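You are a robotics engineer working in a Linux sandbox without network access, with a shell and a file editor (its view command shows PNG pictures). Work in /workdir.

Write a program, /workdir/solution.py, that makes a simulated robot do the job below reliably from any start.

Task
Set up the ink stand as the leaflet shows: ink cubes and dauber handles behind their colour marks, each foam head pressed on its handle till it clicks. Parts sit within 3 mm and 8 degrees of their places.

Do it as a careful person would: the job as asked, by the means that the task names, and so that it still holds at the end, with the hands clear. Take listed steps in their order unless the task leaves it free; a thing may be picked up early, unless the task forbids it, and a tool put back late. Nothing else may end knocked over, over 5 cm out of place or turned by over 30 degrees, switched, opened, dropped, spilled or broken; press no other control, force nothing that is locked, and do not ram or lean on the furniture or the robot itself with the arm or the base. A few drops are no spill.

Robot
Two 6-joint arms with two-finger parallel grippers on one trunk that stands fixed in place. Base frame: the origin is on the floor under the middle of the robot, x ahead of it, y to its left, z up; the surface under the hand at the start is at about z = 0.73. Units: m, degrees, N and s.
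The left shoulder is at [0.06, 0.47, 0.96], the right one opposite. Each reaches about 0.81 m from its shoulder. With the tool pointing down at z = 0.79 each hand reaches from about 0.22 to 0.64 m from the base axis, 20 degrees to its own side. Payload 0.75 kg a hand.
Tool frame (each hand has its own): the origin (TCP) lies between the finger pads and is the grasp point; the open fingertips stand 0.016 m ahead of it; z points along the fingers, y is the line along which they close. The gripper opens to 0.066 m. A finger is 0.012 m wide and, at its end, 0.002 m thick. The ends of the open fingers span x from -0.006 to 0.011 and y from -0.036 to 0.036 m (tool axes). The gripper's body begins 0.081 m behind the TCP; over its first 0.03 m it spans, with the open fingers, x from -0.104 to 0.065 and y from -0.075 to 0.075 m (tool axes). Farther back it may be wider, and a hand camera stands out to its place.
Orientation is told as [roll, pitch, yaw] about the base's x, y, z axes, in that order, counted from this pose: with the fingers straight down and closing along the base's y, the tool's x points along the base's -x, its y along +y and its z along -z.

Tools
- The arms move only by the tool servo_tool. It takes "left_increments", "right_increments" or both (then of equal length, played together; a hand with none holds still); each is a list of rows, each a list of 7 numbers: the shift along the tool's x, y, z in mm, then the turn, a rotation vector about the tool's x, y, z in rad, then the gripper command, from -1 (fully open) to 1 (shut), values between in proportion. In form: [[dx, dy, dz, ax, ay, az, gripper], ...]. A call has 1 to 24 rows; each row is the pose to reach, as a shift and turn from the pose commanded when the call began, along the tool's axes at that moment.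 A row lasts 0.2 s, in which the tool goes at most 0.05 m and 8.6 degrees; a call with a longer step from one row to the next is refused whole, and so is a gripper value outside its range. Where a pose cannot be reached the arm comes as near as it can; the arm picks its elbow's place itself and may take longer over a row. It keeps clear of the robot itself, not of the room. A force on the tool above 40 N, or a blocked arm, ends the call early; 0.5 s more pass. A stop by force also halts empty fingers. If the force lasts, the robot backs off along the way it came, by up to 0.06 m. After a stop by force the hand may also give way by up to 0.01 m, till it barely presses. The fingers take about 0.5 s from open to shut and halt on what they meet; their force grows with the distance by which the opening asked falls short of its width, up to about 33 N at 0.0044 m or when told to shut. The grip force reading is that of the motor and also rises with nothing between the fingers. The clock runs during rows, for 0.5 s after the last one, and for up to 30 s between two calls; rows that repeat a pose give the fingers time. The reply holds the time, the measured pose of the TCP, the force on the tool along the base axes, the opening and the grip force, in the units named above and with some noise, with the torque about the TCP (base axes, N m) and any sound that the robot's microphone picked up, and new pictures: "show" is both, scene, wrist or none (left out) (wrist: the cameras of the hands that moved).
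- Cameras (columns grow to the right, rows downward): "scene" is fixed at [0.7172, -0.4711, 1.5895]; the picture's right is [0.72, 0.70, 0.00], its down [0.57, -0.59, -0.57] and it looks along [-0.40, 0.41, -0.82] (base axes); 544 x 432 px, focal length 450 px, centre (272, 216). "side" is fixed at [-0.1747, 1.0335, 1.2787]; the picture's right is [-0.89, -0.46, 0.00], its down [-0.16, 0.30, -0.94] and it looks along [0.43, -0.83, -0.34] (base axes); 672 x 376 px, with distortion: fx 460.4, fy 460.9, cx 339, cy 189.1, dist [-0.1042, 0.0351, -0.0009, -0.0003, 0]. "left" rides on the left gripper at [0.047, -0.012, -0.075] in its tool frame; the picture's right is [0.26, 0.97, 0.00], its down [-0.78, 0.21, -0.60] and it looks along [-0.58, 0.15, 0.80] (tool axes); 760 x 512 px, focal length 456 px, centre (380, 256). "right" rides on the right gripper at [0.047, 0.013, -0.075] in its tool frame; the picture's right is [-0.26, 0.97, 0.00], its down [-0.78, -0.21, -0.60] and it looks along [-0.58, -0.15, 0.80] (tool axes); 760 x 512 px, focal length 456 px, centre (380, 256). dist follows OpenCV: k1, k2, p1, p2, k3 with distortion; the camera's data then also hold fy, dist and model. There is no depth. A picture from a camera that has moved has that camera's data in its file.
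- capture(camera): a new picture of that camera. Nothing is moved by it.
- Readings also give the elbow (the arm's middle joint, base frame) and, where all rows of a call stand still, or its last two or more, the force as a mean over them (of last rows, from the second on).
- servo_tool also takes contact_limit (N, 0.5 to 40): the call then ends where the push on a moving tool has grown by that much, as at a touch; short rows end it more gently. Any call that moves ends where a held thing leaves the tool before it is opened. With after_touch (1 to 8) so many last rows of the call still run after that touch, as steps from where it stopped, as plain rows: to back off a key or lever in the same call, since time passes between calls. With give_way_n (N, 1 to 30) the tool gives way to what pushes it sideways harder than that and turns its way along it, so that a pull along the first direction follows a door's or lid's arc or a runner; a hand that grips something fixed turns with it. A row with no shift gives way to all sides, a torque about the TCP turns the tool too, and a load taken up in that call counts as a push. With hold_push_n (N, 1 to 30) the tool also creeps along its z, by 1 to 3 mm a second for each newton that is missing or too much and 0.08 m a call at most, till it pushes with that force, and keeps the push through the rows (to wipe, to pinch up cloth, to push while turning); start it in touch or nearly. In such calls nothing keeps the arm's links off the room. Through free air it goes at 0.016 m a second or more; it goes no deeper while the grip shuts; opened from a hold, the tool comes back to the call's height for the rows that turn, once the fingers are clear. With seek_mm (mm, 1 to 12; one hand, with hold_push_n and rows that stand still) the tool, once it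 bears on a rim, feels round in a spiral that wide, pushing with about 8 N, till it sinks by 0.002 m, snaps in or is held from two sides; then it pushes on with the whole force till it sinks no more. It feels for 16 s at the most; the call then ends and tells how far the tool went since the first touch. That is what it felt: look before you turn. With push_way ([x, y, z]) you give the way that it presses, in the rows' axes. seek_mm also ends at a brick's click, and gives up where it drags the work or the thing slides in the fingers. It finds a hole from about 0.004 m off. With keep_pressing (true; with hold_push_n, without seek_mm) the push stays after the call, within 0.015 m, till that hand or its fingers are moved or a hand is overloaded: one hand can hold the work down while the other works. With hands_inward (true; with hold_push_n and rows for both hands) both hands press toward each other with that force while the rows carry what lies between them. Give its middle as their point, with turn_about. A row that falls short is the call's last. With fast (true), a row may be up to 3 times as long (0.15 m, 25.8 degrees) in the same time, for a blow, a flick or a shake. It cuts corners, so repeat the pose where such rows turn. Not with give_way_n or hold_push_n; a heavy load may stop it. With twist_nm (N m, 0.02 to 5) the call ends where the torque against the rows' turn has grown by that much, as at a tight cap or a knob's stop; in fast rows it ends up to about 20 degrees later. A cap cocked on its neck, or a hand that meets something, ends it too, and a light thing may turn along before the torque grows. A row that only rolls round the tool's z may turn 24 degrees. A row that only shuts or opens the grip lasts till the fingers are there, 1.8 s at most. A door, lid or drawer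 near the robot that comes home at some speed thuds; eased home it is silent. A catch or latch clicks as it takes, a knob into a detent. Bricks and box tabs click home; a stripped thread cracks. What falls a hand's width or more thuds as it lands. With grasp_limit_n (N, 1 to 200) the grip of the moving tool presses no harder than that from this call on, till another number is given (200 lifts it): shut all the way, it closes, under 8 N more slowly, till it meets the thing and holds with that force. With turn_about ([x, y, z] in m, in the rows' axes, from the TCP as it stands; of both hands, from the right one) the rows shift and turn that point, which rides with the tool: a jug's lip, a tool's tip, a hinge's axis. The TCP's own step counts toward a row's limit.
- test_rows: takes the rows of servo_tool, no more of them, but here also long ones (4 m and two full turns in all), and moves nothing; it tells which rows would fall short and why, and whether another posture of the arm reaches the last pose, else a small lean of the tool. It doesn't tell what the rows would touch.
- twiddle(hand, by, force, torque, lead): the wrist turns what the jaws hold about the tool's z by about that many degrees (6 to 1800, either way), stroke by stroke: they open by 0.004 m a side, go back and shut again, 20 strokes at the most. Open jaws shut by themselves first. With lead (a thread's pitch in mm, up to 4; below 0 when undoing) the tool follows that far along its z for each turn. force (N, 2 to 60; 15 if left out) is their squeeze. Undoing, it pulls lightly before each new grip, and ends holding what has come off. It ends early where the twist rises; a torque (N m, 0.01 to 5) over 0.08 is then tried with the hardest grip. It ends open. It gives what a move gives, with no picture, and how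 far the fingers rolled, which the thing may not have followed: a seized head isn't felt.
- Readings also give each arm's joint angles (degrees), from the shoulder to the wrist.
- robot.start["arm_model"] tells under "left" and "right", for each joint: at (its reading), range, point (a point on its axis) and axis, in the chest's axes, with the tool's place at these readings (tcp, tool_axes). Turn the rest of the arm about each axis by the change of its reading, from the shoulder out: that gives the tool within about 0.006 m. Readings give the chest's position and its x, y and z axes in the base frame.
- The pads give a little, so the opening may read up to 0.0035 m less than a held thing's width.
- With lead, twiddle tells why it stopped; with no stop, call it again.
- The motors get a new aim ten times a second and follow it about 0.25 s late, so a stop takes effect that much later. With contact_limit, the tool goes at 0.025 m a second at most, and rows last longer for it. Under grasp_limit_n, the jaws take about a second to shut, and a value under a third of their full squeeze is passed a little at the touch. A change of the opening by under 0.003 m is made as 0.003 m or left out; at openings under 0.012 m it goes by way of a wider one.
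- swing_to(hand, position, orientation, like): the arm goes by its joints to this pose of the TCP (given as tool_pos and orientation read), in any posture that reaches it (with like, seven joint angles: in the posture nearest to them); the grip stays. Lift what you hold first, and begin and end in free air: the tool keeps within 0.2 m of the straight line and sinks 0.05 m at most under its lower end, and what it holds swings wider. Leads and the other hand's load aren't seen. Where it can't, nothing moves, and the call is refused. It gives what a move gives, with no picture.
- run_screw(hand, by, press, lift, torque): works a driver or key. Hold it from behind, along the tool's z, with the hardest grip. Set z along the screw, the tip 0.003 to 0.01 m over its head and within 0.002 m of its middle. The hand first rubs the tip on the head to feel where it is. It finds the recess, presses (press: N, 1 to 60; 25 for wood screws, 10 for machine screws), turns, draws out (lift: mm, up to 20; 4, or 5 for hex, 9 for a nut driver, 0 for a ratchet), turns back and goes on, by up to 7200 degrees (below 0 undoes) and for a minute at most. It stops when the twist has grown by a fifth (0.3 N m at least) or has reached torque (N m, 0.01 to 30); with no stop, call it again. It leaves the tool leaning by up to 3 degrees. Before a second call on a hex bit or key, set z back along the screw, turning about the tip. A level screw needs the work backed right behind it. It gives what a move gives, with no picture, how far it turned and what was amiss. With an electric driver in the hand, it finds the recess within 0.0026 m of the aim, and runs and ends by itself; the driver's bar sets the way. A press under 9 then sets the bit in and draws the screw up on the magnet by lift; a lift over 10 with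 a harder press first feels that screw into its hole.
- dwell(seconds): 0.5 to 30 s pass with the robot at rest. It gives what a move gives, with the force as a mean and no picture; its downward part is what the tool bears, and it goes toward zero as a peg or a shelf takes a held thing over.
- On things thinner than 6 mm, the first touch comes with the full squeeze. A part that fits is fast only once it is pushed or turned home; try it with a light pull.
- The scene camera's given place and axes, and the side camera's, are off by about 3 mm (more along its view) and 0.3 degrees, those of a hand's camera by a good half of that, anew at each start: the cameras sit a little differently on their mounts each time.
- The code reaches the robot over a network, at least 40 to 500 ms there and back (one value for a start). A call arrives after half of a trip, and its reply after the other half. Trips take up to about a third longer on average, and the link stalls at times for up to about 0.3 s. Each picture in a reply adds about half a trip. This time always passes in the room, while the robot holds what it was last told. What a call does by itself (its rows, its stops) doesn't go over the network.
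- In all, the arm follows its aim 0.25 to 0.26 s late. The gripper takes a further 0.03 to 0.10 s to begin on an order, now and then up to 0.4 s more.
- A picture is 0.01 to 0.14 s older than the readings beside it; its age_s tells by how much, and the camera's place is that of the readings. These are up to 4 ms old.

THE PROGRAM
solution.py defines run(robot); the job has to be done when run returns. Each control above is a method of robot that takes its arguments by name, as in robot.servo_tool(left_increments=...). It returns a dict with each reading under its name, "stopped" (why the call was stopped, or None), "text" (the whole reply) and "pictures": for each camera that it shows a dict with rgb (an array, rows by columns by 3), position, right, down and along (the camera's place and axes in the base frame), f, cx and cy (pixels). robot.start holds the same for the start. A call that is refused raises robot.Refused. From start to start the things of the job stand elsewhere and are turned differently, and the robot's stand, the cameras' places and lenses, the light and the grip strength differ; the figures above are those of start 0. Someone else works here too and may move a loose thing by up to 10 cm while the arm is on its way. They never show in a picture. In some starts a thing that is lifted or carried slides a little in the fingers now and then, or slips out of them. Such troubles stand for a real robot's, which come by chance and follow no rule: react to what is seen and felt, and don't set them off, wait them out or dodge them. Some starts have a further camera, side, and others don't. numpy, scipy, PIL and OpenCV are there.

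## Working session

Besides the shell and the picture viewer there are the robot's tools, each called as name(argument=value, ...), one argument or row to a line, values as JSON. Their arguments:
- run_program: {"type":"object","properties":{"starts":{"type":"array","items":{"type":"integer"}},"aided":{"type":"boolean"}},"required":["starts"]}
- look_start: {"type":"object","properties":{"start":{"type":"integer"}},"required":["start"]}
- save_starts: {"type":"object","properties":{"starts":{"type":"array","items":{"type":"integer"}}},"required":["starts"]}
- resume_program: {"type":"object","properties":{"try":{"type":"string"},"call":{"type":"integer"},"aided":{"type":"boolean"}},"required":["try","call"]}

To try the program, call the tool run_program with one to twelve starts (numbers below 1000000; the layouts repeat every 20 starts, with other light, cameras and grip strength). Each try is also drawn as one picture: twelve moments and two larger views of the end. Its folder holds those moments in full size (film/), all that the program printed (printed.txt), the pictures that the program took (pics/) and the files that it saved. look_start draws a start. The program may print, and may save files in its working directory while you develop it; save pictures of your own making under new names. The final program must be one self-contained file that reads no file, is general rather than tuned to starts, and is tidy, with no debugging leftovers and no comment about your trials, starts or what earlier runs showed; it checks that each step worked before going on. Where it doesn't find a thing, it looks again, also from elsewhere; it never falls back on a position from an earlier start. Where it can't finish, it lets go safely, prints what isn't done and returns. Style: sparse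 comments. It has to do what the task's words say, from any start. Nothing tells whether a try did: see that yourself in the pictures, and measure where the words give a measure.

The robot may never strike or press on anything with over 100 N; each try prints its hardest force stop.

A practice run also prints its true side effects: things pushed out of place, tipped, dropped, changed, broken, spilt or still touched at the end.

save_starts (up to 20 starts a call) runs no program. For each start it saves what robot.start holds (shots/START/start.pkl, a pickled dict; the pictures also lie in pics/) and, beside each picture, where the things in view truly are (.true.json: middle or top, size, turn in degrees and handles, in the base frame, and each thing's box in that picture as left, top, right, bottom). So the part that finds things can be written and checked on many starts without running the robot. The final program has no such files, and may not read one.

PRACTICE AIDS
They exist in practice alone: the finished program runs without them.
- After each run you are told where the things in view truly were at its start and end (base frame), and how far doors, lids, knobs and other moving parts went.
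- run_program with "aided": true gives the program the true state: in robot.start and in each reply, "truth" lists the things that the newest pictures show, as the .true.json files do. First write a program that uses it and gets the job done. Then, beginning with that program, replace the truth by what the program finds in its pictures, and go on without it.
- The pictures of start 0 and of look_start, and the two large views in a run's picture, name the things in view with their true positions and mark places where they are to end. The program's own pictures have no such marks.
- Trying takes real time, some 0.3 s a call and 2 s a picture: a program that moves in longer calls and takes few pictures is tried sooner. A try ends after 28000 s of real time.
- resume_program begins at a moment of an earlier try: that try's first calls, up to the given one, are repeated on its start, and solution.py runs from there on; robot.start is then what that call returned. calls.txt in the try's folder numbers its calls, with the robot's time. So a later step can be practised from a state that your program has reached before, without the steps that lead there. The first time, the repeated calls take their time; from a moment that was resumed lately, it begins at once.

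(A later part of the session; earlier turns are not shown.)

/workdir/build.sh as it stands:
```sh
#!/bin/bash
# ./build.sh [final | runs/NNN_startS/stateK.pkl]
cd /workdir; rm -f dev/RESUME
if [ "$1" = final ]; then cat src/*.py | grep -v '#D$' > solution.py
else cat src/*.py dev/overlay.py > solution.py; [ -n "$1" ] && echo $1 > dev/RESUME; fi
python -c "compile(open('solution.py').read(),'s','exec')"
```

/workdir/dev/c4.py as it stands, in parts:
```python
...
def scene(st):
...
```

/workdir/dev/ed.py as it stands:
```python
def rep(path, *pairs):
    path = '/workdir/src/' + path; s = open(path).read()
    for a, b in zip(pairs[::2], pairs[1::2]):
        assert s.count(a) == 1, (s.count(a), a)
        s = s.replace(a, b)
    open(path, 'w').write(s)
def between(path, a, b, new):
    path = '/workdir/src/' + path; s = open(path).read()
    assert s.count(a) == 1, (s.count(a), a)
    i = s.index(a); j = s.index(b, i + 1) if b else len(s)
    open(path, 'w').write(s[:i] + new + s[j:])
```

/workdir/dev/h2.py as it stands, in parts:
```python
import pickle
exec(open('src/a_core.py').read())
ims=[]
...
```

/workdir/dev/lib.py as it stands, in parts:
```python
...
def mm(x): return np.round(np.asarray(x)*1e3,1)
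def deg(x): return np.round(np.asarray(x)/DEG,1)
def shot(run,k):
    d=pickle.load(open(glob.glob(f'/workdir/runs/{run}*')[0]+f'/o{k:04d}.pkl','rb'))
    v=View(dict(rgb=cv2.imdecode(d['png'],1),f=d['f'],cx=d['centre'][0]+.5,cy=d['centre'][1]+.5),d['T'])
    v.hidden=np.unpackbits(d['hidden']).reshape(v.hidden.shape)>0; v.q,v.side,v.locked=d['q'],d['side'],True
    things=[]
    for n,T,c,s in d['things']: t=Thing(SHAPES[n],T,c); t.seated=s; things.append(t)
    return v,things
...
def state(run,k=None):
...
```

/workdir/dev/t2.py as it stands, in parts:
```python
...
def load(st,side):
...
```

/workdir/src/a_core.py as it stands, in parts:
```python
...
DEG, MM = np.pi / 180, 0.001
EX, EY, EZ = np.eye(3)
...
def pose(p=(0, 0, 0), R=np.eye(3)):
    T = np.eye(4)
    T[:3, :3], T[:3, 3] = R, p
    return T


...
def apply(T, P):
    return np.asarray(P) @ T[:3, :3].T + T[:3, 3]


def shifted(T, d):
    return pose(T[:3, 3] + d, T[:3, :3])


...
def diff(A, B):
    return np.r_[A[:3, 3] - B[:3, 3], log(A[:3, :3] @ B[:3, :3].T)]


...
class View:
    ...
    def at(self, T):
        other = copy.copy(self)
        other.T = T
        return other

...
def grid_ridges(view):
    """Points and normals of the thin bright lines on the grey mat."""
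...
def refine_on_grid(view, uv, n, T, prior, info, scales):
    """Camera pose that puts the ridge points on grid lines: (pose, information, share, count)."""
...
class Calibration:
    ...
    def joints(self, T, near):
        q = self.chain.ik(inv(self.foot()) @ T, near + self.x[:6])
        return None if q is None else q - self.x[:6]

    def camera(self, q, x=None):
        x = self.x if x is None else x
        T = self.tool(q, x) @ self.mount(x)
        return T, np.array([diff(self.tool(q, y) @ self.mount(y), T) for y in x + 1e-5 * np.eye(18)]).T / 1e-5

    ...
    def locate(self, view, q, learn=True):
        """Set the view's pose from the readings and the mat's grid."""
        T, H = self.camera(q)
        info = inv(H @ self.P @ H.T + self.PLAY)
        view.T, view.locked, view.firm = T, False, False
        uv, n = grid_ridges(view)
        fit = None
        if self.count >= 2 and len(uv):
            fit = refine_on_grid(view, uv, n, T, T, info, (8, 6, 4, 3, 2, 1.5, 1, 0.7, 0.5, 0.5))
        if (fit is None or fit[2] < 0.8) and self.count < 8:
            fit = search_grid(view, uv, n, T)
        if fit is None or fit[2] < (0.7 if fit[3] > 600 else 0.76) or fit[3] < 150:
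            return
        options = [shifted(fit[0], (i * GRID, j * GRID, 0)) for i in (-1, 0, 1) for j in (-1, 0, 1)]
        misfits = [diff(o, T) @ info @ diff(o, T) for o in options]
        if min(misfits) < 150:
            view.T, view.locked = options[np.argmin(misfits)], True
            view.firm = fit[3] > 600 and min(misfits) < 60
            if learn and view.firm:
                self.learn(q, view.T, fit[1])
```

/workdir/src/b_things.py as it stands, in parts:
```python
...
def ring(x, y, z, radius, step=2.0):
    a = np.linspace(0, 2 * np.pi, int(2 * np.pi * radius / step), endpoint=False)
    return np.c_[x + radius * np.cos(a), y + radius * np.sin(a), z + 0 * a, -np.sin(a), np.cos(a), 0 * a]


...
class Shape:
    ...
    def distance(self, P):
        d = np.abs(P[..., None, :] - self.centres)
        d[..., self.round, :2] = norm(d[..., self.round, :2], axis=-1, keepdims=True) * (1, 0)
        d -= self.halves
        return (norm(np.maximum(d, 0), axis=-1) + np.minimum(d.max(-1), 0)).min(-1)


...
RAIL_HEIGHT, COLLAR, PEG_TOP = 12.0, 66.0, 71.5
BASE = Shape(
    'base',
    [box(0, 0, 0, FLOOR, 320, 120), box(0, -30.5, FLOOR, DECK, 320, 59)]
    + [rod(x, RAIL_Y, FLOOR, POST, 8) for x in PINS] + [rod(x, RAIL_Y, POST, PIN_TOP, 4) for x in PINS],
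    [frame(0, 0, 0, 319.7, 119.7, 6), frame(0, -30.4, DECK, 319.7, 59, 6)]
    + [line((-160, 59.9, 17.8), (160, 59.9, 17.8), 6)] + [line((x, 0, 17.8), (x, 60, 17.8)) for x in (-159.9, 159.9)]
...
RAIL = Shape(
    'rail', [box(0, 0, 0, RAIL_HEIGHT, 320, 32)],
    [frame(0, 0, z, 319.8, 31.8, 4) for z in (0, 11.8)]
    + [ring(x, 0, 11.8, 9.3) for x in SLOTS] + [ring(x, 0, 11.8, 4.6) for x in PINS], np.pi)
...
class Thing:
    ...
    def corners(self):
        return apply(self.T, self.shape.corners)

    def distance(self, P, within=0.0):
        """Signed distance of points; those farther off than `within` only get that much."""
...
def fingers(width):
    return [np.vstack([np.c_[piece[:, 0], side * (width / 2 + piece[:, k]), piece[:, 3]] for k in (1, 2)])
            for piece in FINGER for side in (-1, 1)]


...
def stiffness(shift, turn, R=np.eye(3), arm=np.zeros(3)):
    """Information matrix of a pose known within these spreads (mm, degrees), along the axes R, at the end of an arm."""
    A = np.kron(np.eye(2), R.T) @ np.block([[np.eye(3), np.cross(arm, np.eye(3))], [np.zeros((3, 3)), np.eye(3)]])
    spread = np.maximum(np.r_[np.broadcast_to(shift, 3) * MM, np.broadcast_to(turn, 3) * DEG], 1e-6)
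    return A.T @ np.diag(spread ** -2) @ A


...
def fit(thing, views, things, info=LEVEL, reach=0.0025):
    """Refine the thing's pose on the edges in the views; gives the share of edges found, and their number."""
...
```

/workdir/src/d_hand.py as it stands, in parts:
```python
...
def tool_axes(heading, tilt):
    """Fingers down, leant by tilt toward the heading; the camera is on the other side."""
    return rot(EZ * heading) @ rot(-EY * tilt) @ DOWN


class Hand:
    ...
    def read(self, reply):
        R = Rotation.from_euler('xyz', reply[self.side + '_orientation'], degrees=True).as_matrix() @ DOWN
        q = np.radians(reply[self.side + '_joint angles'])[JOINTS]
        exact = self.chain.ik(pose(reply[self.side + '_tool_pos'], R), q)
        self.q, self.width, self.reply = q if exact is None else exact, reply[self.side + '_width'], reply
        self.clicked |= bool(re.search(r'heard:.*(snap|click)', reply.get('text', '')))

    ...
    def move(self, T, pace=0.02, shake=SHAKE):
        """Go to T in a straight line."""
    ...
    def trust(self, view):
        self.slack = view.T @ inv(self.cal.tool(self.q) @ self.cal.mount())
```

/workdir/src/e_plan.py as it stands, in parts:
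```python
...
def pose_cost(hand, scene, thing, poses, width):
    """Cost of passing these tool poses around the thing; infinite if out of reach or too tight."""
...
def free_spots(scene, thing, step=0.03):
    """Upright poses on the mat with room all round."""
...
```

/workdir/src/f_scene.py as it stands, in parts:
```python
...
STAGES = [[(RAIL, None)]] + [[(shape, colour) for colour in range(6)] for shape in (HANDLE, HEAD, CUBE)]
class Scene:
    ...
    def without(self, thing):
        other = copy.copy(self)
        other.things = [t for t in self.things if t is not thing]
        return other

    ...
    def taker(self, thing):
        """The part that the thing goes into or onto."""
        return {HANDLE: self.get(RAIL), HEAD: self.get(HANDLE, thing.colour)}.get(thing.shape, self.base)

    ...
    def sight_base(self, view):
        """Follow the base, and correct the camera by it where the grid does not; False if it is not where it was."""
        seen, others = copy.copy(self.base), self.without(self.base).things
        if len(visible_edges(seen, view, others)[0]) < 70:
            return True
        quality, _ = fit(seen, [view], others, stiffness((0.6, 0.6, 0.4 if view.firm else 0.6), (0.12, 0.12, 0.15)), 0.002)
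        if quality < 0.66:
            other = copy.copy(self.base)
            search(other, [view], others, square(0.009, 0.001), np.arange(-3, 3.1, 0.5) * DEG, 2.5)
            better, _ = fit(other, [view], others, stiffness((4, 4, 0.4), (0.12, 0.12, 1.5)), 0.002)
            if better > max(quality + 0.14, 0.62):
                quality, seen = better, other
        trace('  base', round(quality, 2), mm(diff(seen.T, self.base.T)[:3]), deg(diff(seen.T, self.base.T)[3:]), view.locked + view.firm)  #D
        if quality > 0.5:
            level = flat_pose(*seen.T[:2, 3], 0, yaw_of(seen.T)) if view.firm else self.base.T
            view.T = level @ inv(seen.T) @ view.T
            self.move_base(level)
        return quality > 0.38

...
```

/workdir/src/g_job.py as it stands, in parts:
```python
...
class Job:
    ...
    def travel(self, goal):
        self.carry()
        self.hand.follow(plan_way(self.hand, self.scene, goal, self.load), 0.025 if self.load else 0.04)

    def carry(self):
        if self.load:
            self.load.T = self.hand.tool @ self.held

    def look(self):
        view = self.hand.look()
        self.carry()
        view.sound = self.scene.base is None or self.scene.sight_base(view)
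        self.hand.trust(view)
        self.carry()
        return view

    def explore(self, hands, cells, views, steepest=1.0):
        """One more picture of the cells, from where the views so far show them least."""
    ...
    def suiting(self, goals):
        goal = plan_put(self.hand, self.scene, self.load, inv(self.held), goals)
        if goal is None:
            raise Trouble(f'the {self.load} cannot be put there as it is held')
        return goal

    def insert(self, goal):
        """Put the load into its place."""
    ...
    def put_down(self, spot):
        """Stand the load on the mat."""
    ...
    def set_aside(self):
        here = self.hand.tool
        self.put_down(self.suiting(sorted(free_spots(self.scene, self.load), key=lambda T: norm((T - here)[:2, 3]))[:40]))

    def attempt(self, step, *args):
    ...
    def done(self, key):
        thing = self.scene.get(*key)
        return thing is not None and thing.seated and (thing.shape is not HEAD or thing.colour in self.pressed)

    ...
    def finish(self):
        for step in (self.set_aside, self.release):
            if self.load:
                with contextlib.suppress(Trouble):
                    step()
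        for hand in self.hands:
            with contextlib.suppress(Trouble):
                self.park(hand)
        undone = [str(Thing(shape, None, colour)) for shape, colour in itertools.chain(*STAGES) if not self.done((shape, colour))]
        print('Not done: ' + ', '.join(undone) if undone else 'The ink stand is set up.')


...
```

View /workdir/v/a.png

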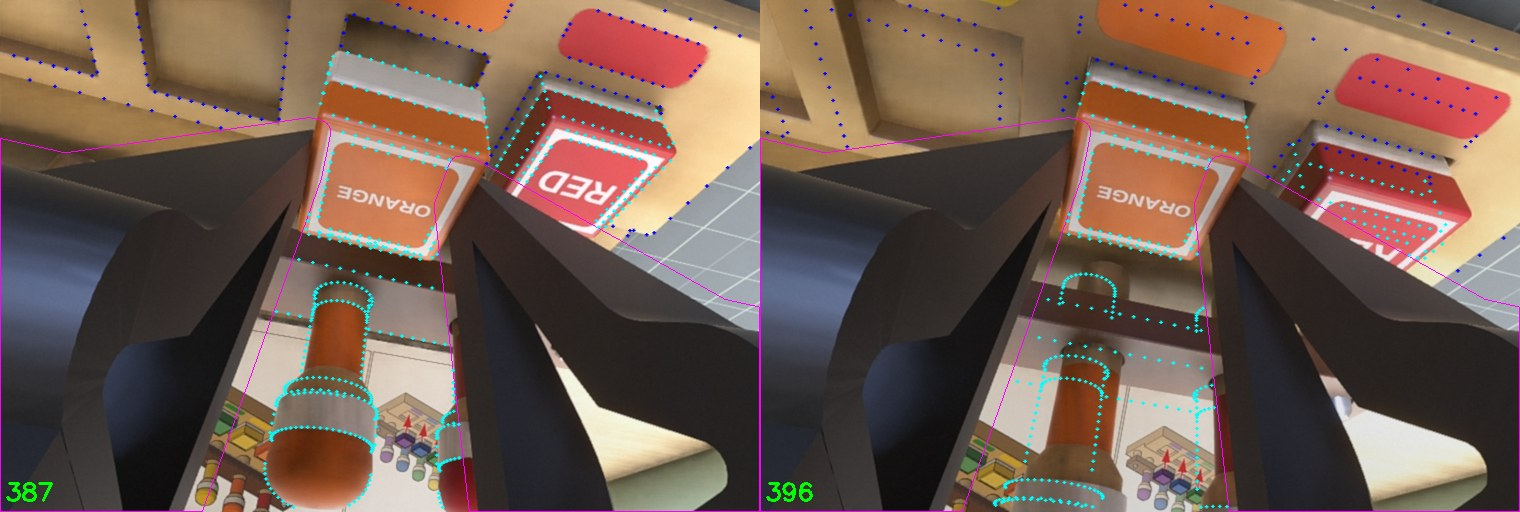

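```bash
cd /workdir && awk '$1>=380 && $1<=440' runs/025_start11075/trace.txt | cut -c1-170
```

```text
 381  789 target orange cube 0.76 189 [-0.  0.  0.] True
 382  791   settle [ 0.3 -0.4  1.3] [-0.  -0.1  0.2]
 383  792   settle [-0.1 -0.3  1. ] [-0.  -0.   0.1]
 384  793   settle [ 0.  -0.4  0.4] [-0.   0.1  0. ]
 385  795 shut 0.0311 24.8
 385  795   way left hand height 154.8 room 20.0
 387  803   base 0.7 [-0.4  0.  -1.1] [ 0.1  0.  -0.1] True
 387  803 load orange cube 0.82 120 [-0.1 -0.2 -0.8] [-0.3  0.3 -0.2] [ 3.3 -0.2 11.5]
 388  805   settle [-0.1 -0.4 -0.3] [-0.  -0.1  0.2]
 389  807   settle [-0.3  0.8 -1.9] [0.2 0.  0.1]
 390  809   settle [ 0.2 -0.9  0.3] [-0.3 -0.2  0.1]
 391  811   settle [ 0.  -0.3  2.2] [ 0.   0.  -0.2]
 392  812   settle [-0.4  1.  -1.8] [0.2 0.  0. ]
 393  815   lower [0. 0.] [ 0.6 -0.6  5.5] [ 5. -6.  6.]
 394  818   lower [0. 0.] [ 0.4 -1.   2.9] [  9. -11.  -0.]
 395  821   lower [0. 0.] [ 0.4 -0.7  0.3] [ 2. -2.  6.]
 396  823   base 0.19 [-0.1  0.2 -0.1] [-0.2  0.   0.4] True
 396  823 load orange cube 0.81 101 [ 0.1 -0.  -0.1] [-0.   0.2 -0.1] [ 3.3 -0.3 11.5]
 396  823 in? [-3.1  2.5 -2.9] [-0.   0.4  0.5] False
 398  827   base 0.7 [ 0.5 -0.2 -0.1] [-0.1  0.   0.2] True
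 398  827 load orange cube 0.81 120 [-0.  0.  0.] [-0.  -0.1  0.1] [ 3.3 -0.2 11.5]
 399  829   settle [ 0.1 -0.5  0.7] [-0.1 -0.  -0.1]
 400  831   settle [-0.   0.  -0.5] [0.  0.1 0.1]
 401  832   lower [0. 0.] [-0.4 -0.3  3.8] [-7.  8.  2.]
 402  834   lower [0. 0.] [-0.1 -0.6  2.1] [-6.  6.  2.]
 403  837   lower [0. 0.] [-0.1 -0.7  0.2] [-8.  8.  4.]
 404  839   base 0.2 [-0.  -0.1 -0.1] [-0.1  0.   0.3] True
 404  839 load orange cube 0.82 101 [ 0. -0. -0.] [-0.   0.1 -0.1] [ 3.3 -0.3 11.5]
 404  839 in? [-3.1  2.4 -2.9] [0.1 0.4 0.7] False
 406  844   base 0.7 [-0.6  0.1 -1.4] [ 0.1  0.  -0.2] True
 406  844 load orange cube 0.82 120 [-0.  0.  0.] [ 0.  -0.1  0.1] [ 3.3 -0.2 11.5]
 407  846   settle [-0.5 -0.2  0.8] [-0.1 -0.   0.1]
 408  847   settle [0.5 0.1 1.1] [-0.  -0.   0.2]
 409  849   lower [0. 0.] [-0.9  0.5  2.3] [-9. 11.  2.]
 410  852   lower [0. 0.] [ 0.4 -0.9  0.7] [  6. -10.   6.]
 411  854   base 0.22 [-0.4 -0.2 -0.1] [-0.1  0.   0.3] True
 411  854 load orange cube 0.83 101 [ 0.1 -0.  -0.1] [-0.   0.2 -0.1] [ 3.3 -0.3 11.4]
 411  854 in? [-3.3  2.5 -2.9] [-0.   0.2  0.6] False
 413  859   base 0.7 [ 0.  -0.1 -0.8] [ 0.  0. -0.] True
 413  859 load orange cube 0.83 120 [-0.  0. -0.] [ 0.  -0.1  0.1] [ 3.3 -0.3 11.4]
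 414  860   settle [ 0.5 -0.   1.1] [-0.  -0.1 -0. ]
 415  862   settle [ 0.1 -0.   0.5] [-0.2  0.   0.2]
 416  864   lower [0. 0.] [-0.3 -0.   3.1] [-13.  16.   1.]
 417  866   lower [0. 0.] [ 0.3 -0.7  0.3] [ 5. -7.  7.]
 418  869   base 0.2 [-0.4 -0.3 -0.2] [-0.1  0.   0.3] True
 418  869 load orange cube 0.82 101 [ 0.1 -0.  -0. ] [-0.   0.3 -0. ] [ 3.3 -0.3 11.4]
 418  869 in? [-3.3  2.6 -3.2] [0.1 0.4 0.5] False
 420  873   base 0.71 [ 0.2 -0.5  0. ] [-0.   0.   0.1] 0
 420  873 load orange cube 0.83 120 [-0.1  0.1  0. ] [-0.  -0.1  0.1] [ 3.3 -0.2 11.4]
 421  875   settle [-0.4  0.2 -0.5] [ 0.3  0.2 -0. ]
 422  877   settle [-0.2  0.8 -2.8] [ 0.1 -0.1  0.2]
 423  879   settle [ 0.6 -1.5  2.2] [-0.2 -0.1 -0.3]
 424  880   settle [-0.2 -1.5  1.1] [-0.2 -0.   0.1]
 425  882   settle [-0.3  0.7  0.6] [0.1 0.1 0. ]
 426  883   lower [0. 0.] [-0.8 -0.4  3.4] [ 4. -5.  3.]
 427  886   lower [0. 0.] [ 0.2 -0.8  0.6] [-11.  10.   5.]
 428  888   base 0.2 [-0.3  0.  -0.1] [-0.1 -0.   0.3] True
 428  888 load orange cube 0.82 101 [ 0.1 -0.  -0.1] [-0.   0.2 -0.1] [ 3.3 -0.3 11.4]
 428  888 in? [-3.3  2.9 -3.3] [0.  0.6 0.2] False
 429  891 TROUBLE the orange cube does not go in
 430  893   way left hand height 106.4 room 20.0
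 432  897   base 0.28 [ 0.  -0.5 -0. ] [-0.  -0.   0.1] True
 432  897   way left hand height 210.0 room 20.0
 434  902   base 0.79 [ 0.2 -0.6 -0.1] [-0.  -0.1  0.2] True
 434  902   way left hand height 209.2 room 20.0
 436  905   base 0.71 [ 0.   0.2 -0.3] [-0. -0.  0.] True
 436  905 base found again [ 0.  -0.1 -0. ] 0.0
 436  905   doubt rail 0.4 100 [0.3 0.4]
 436  906   way left hand height 40.8 room 16.0
 438  913 load orange cube 0.75 120 [-0.  -0.  -0.2] [ 0.1  0.1 -0.1] [ 3.3 -0.3 11.2]
 439  915   settle [-0.   0.   1.4] [-0.1 -0.1 -0. ]
```

```bash
cd /workdir && cat > dev/l1.py <<'E'
exec(open('/workdir/dev/lib.py').read())
import os
def probe(run,k):
    v,things=shot(run,k); job=state(run,k)
    h=[h for h in job.hands if h.side==v.side][0]; cal=h.cal
    T,H=cal.camera(v.q); info=inv(H@cal.P@H.T+cal.PLAY)
    seenT=v.T.copy(); v.T=T
    uv,n=grid_ridges(v)
    f=refine_on_grid(v,uv,n,T,T,info,(8,6,4,3,2,1.5,1,.7,.5,.5)) if len(uv) else None
    base=[t for t in things if t.shape is BASE][0]; others=[t for t in things if t is not base]
    out=[]
    for TT in (T, f[0] if f else T):
        s=copy.copy(base); q,c=fit(s,[v.at(TT)],others,stiffness(.6,(.12,.12,.15)),.002); out.append(round(q,2))
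    if f: 
        d=diff(f[0],T); print(run,k,'share',round(f[2],2),'count',f[3],'misfit',round(d@info@d,1),mm(d[:3]),deg(d[3:]),'base q kin/lock',out,c)
    else: print(run,k,'no fit',out)
if __name__=='__main__':
    for k in (387,396,398,404,420): probe('025_start11075',k)
    print(sorted(os.path.basename(f) for f in glob.glob('runs/025_start10074/o04[2-5]*.pkl')))
    for f in sorted(glob.glob('runs/025_start10074/o04[2-5]*.pkl')): probe('025_start10074',int(f[-8:-4]))
E
python dev/l1.py
```

```text
025_start11075 387 share 0.93 count 541 misfit 4.9 [ 0.   0.5 -0.9] [ 0.2  0.1 -0.2] base q kin/lock [np.float64(0.7), np.float64(0.7)] 140
025_start11075 396 share 0.86 count 264 misfit 52.1 [-2.6  3.  -2.8] [0.2 0.4 0.3] base q kin/lock [np.float64(0.63), np.float64(0.2)] 129
025_start11075 398 share 0.9 count 490 misfit 1.4 [ 0.4  0.4 -0.3] [-0.1  0.1  0. ] base q kin/lock [np.float64(0.69), np.float64(0.7)] 135
025_start11075 404 share 0.84 count 241 misfit 54.0 [-2.5  3.2 -3. ] [0.2 0.4 0.3] base q kin/lock [np.float64(0.64), np.float64(0.2)] 128
025_start11075 420 share 0.72 count 391 misfit 31.0 [-1.5 -0.1 -1.4] [ 0.5  0.2 -0.6] base q kin/lock [np.float64(0.71), np.float64(0.27)] 145
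['o0420.pkl', 'o0424.pkl', 'o0430.pkl', 'o0435.pkl', 'o0437.pkl', 'o0445.pkl', 'o0447.pkl', 'o0452.pkl', 'o0454.pkl']
025_start10074 420 share 0.87 count 1426 misfit 1.5 [ 0.4  0.  -0.2] [-0.1  0.2 -0. ] base q kin/lock [np.float64(0.57), np.float64(0.56)] 104
025_start10074 424 share 0.95 count 5998 misfit 0.2 [-0.   0.1  0. ] [-0.  0.  0.] base q kin/lock [np.float64(0.14), np.float64(0.2)] 10
025_start10074 430 share 0.59 count 415 misfit 0.2 [-0.3 -0.1  0.1] [-0. -0.  0.] base q kin/lock [np.float64(0.66), np.float64(0.65)] 154
025_start10074 435 share 0.79 count 466 misfit 53.6 [-2.9  1.7 -3.6] [0.2 0.5 0.2] base q kin/lock [np.float64(0.58), np.float64(0.15)] 144
025_start10074 437 share 0.45 count 338 misfit 4.7 [-0.2 -0.3  0.9] [-0.2 -0.   0.2] base q kin/lock [np.float64(0.65), np.float64(0.63)] 144
025_start10074 445 share 0.77 count 384 misfit 65.7 [-2.9  2.  -4. ] [0.1 0.6 0.4] base q kin/lock [np.float64(0.59), np.float64(0.16)] 144
025_start10074 447 share 0.47 count 378 misfit 3.7 [ 0.2 -0.4  0.6] [-0.2 -0.1  0.2] base q kin/lock [np.float64(0.66), np.float64(0.65)] 147
025_start10074 452 share 0.78 count 405 misfit 61.7 [-3.4  2.  -3.2] [0.  0.6 0.5] base q kin/lock [np.float64(0.59), np.float64(0.19)] 144
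025_start10074 454 share 0.58 count 334 misfit 5.4 [-0.1 -0.6  0.9] [-0.3 -0.1  0.2] base q kin/lock [np.float64(0.68), np.float64(0.65)] 141
```

```bash
cd /workdir && cat > /tmp/e.py <<'E'
import sys; sys.path.insert(0,'/workdir/dev')
from ed import *
rep('a_core.py',
"""        view.T, view.locked, view.firm = T, False, False
""","""        view.T, view.reckoned, view.locked, view.firm = T, T, False, False
""",
"""        if min(misfits) < 150:
            view.T, view.locked = options[np.argmin(misfits)], True
            view.firm = fit[3] > 600 and min(misfits) < 60
""","""        if min(misfits) < (150 if fit[3] > 600 else 20):
            view.T, view.locked = options[np.argmin(misfits)], True
            view.firm = fit[3] > 600 and min(misfits) < 60
""")
rep('g_job.py',
"""        view.sound = self.scene.base is None or self.scene.sight_base(view)
        self.hand.trust(view)
""","""        view.sound = self.scene.base is None or self.scene.sight_base(view)
        if not view.sound and view.locked and not view.firm:
            view.T, view.locked = view.reckoned, False
            view.sound = self.scene.sight_base(view)
        self.hand.trust(view)
""",
"""        here = self.hand.tool
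        self.put_down(self.suiting(sorted(free_spots(self.scene, self.load), key=lambda T: norm((T - here)[:2, 3]))[:40]))
""","""        self.put_down(self.suiting(self.near_spots()))

    def near_spots(self):
        return sorted(free_spots(self.scene, self.load), key=lambda T: norm((T - self.hand.tool)[:2, 3]))[:40]

    def let_down(self):
        \"\"\"Lower the load onto the mat, however it sits in the fingers.\"\"\"
        self.carry()
        hand, here = self.hand, self.hand.tool
        height = min(self.load.corners[:, 2].min(), here[2, 3] - 0.018)
        for spot in self.near_spots():
            T = shifted(here, np.r_[(spot - self.load.T)[:2, 3], 0.002 - height])
            if hand.joints(T) is not None:
                self.travel(shifted(T, EZ * 0.02))
                return hand.move(T, shake=0)
""",
"""        for step in (self.set_aside, self.release):""","""        for step in (self.set_aside, self.let_down, self.release):""")
rep('f_scene.py',"view.locked + view.firm)","int(view.locked) + int(view.firm))")
E
python /tmp/e.py && ./build.sh && python dev/lint.py
```

```text
unused globals ['PLAYS', 'SHOWN', '_init', 'shape']
unknown attrs ['Refused', '__module__', 'as_matrix', 'as_rotvec', 'default_rng', 'exists', 'integers', 'servo_tool', 'step', 'swing_to', 'uniform']
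unused methods/attrs ['persistent_id', 'persistent_load']
long lines [415, 721, 741, 1065, 1291, 1551, 1573, 1707, 1710, 1851, 1883, 1886, 1887, 1893, 1924]
```

```bash
cd /workdir && grep -nE '^.{121,}$' src/*.py | grep -v '#D$'; echo; grep -c '#D$' src/*.py; grep -n '#' src/*.py | grep -v '#D$' | cut -c1-170
```

```text
src/b_things.py:90:    [ring(0, 0, z, r, 1.7) for z, r in ((1.6, 8.5), (36.2, 8.5), (62, 12), (COLLAR, 12), (COLLAR, 3.95), (PEG_TOP, 2.8))],
src/c_find.py:130:        np.add.at(kernel, tuple(np.round(apply(turned, P[top])[:, :2] / MM + 45).astype(int).T), -along ** 2 / top.sum())
src/c_find.py:150:    return min(a.distance(apply(b.T, b.shape.centres), 0.02).min(), b.distance(apply(a.T, a.shape.centres), 0.02).min()) < 0.008
src/e_plan.py:120:            best = min(best, (extra + pose_cost(hand, scene.without(thing), Thing(thing.shape, T), poses, width), width))
src/f_scene.py:95:        quality, _ = fit(seen, [view], others, stiffness((0.6, 0.6, 0.4 if view.firm else 0.6), (0.12, 0.12, 0.15)), 0.002)
src/g_job.py:206:            loose = stiffness((1.5, 0.6, 1.5), (0.8, 1.5, 0.8 + 1.2 * bool(thing.shape.period)), axes, (tool - seen.T)[:3, 3])
src/g_job.py:228:        quality, count = fit(seen, [view], scene.without(taker).things, stiffness((0.6, 0.6, 0), (0, 0, 0.2 * (taker.shape is RAIL))), 0.002)
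src/g_job.py:362:            grasp = pose(EZ * 0.024, tool_axes(0, tilt * DEG)) @ pose(-MM * np.array([3 + np.clip(0.6 * tilt, -5, 5), 0, 16]))
src/g_job.py:365:            options.append((cost + pose_cost(hand, self.scene.without(head), head, poses, 0.0), hand, inv(head.T) @ poses[0]))
src/g_job.py:506:        undone = [str(Thing(shape, None, colour)) for shape, colour in itertools.chain(*STAGES) if not self.done((shape, colour))]

src/a_core.py:0
src/b_things.py:0
src/c_find.py:0
src/d_hand.py:2
src/e_plan.py:3
src/f_scene.py:3
src/g_job.py:26
src/a_core.py:25:# ---------------------------------------------------------------- geometry
src/a_core.py:125:# ---------------------------------------------------------------- pictures
src/b_things.py:3:# ---------------------------------------------------------------- shapes (in mm)
src/b_things.py:129:# Convex pieces of a finger in the tool frame, as (x, inner y, outer y, z), y counted from the opening.
src/b_things.py:149:# ---------------------------------------------------------------- fitting shapes to pictures
src/c_find.py:3:# ---------------------------------------------------------------- finding things
src/c_find.py:102:# Ways to lie on a flat top: shape, pose, symmetry about the vertical, height of the telling edges.
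src/d_hand.py:3:# ---------------------------------------------------------------- one arm
src/d_hand.py:23:    SAG = np.array([0, 2.45, 2.0, 8, 3, 0]) * DEG  # per metre of lever
src/d_hand.py:35:        # Rows count from the commanded pose, so command one that is known.
src/e_plan.py:3:# ---------------------------------------------------------------- planning grasps and ways
src/e_plan.py:9:# The gripper's body is a cross: the finger rail, a block ahead of it and the camera's stalk behind.
src/e_plan.py:55:    point: tuple  # where the pads go
src/e_plan.py:56:    depth: float  # how far the fingertips reach past that point
src/e_plan.py:58:    gaps: tuple  # opening beyond the width, when taking and when letting go
src/e_plan.py:59:    entry: float  # how deep it goes into its place
src/e_plan.py:77:    grasp: np.ndarray  # the tool in the thing's frame
src/e_plan.py:79:    start: np.ndarray  # the thing where it is taken
src/e_plan.py:80:    end: np.ndarray  # and where it is put
src/e_plan.py:231:    if norm((here - goal)[:2, 3]) > 0.05:  # keep above the loose parts, wherever they may have got to
src/f_scene.py:3:# ---------------------------------------------------------------- what is where
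src/g_job.py:3:# ---------------------------------------------------------------- the job
src/g_job.py:9:        self.hand = self.load = self.held = None  # the hand at work, what it holds, and that in its tool frame
src/g_job.py:11:        self.handicaps = collections.defaultdict(collections.Counter)  # for hands that failed to put a part in
src/g_job.py:13:    # ---- moving and looking
src/g_job.py:150:    # ---- handling
src/g_job.py:454:    # ---- the order of work
```

```bash
cd /workdir && cp -r src /workdir/dev/src_025 && cat > /tmp/e.py <<'E'
import sys; sys.path.insert(0,'/workdir/dev')
from ed import *
rep('b_things.py',
"""    [ring(0, 0, z, r, 1.7) for z, r in ((1.6, 8.5), (36.2, 8.5), (62, 12), (COLLAR, 12), (COLLAR, 3.95), (PEG_TOP, 2.8))],
""","""    [ring(0, 0, z, r, 1.7)
     for z, r in ((1.6, 8.5), (36.2, 8.5), (62, 12), (COLLAR, 12), (COLLAR, 3.95), (PEG_TOP, 2.8))],
""")
rep('c_find.py',
"""        np.add.at(kernel, tuple(np.round(apply(turned, P[top])[:, :2] / MM + 45).astype(int).T), -along ** 2 / top.sum())
""","""        taps = np.round(apply(turned, P[top])[:, :2] / MM + 45).astype(int)
        np.add.at(kernel, tuple(taps.T), -along ** 2 / top.sum())
""",
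"""    return min(a.distance(apply(b.T, b.shape.centres), 0.02).min(), b.distance(apply(a.T, a.shape.centres), 0.02).min()) < 0.008
""","""    return any(p.distance(apply(q.T, q.shape.centres), 0.02).min() < 0.008 for p, q in ((a, b), (b, a)))
""")
rep('e_plan.py',
"""            best = min(best, (extra + pose_cost(hand, scene.without(thing), Thing(thing.shape, T), poses, width), width))
""","""            cost = pose_cost(hand, scene.without(thing), Thing(thing.shape, T), poses, width)
            best = min(best, (extra + cost, width))
""")
rep('f_scene.py',
"""        quality, _ = fit(seen, [view], others, stiffness((0.6, 0.6, 0.4 if view.firm else 0.6), (0.12, 0.12, 0.15)), 0.002)
""","""        snug = stiffness((0.6, 0.6, 0.4 if view.firm else 0.6), (0.12, 0.12, 0.15))
        quality, _ = fit(seen, [view], others, snug, 0.002)
""")
rep('g_job.py',
"""            loose = stiffness((1.5, 0.6, 1.5), (0.8, 1.5, 0.8 + 1.2 * bool(thing.shape.period)), axes, (tool - seen.T)[:3, 3])
""","""            roll = 2 if thing.shape.period else 0.8
            loose = stiffness((1.5, 0.6, 1.5), (0.8, 1.5, roll), axes, (tool - seen.T)[:3, 3])
""",
"""        quality, count = fit(seen, [view], scene.without(taker).things, stiffness((0.6, 0.6, 0), (0, 0, 0.2 * (taker.shape is RAIL))), 0.002)
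""","""        snug = stiffness((0.6, 0.6, 0), (0, 0, 0.2 if taker.shape is RAIL else 0))
        quality, count = fit(seen, [view], scene.without(taker).things, snug, 0.002)
""",
"""            grasp = pose(EZ * 0.024, tool_axes(0, tilt * DEG)) @ pose(-MM * np.array([3 + np.clip(0.6 * tilt, -5, 5), 0, 16]))
            poses = [T @ grasp, shifted(T @ grasp, EZ * 0.02)]
            cost = (tilt / 20) ** 2 + (hand is not self.hand) + norm(diff(poses[0], hand.tool)[3:]) ** 2 / 6
            options.append((cost + pose_cost(hand, self.scene.without(head), head, poses, 0.0), hand, inv(head.T) @ poses[0]))
""","""            tip = MM * np.array([3 + np.clip(0.6 * tilt, -5, 5), 0, 16])
            tool = T @ pose(EZ * 0.024, tool_axes(0, tilt * DEG)) @ pose(-tip)
            cost = (tilt / 20) ** 2 + (hand is not self.hand) + norm(diff(tool, hand.tool)[3:]) ** 2 / 6
            cost += pose_cost(hand, self.scene.without(head), head, [tool, shifted(tool, EZ * 0.02)], 0.0)
            options.append((cost, hand, inv(head.T) @ tool))
""",
"""        undone = [str(Thing(shape, None, colour)) for shape, colour in itertools.chain(*STAGES) if not self.done((shape, colour))]
""","""        undone = [str(Thing(key[0], None, key[1])) for key in itertools.chain(*STAGES) if not self.done(key)]
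""")
E
python /tmp/e.py && ./build.sh && grep -nE '^.{121,}$' src/*.py | grep -v '#D$'; cat dev/st.py | head -60
```

```text
import sys,glob,re
import numpy as np
def vecs(l): return [np.array(v.split(),float) for v in re.findall(r'\[([-\d. ]+)\]',l)]
for d in sorted(sum([glob.glob(f'runs/{a}*') for a in sys.argv[1:]],[])):
    L=open(d+'/trace.txt').read().split('\n'); T='\n'.join(L)
    big=[]; last={}
    for l in L:
        if ' load ' in l:
            w=l.split(); q=float(re.search(r' (\d\.\d+) ',l[10:]).group(1))
            q-=0.008*np.linalg.norm(vecs(l)[0])
            if w[0] not in last or q>last[w[0]][0]: last[w[0]]=(q,' '.join(x for x in w[3:5] if x.isalpha()),vecs(l))
    big=[f'{k}:{n} {v[0]} {v[1]}' for k,(q,n,v) in last.items() if np.linalg.norm(v[0])>3.2 or np.linalg.norm(v[1])>5]
    stalls=max([len(x.split('\n')) for x in re.findall(r'(?:.* lower .*\n)+',T)]+[1])-1
    print(d[5:],'snap',T.count('snap'),'thud',T.count('thud'),'stop',T.count('STOP'),'plans',T.count('PLAN'),'in?',T.count('in?'),'maxlower',stalls,'minq',round(min(q for q,_,_ in last.values()),2),'sure',sorted(float(x) for x in re.findall(r'sure (\S+)',T))[:3],'|',[l[:4].strip()+l[17:] for l in L if 'TROUBLE' in l],big)
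```

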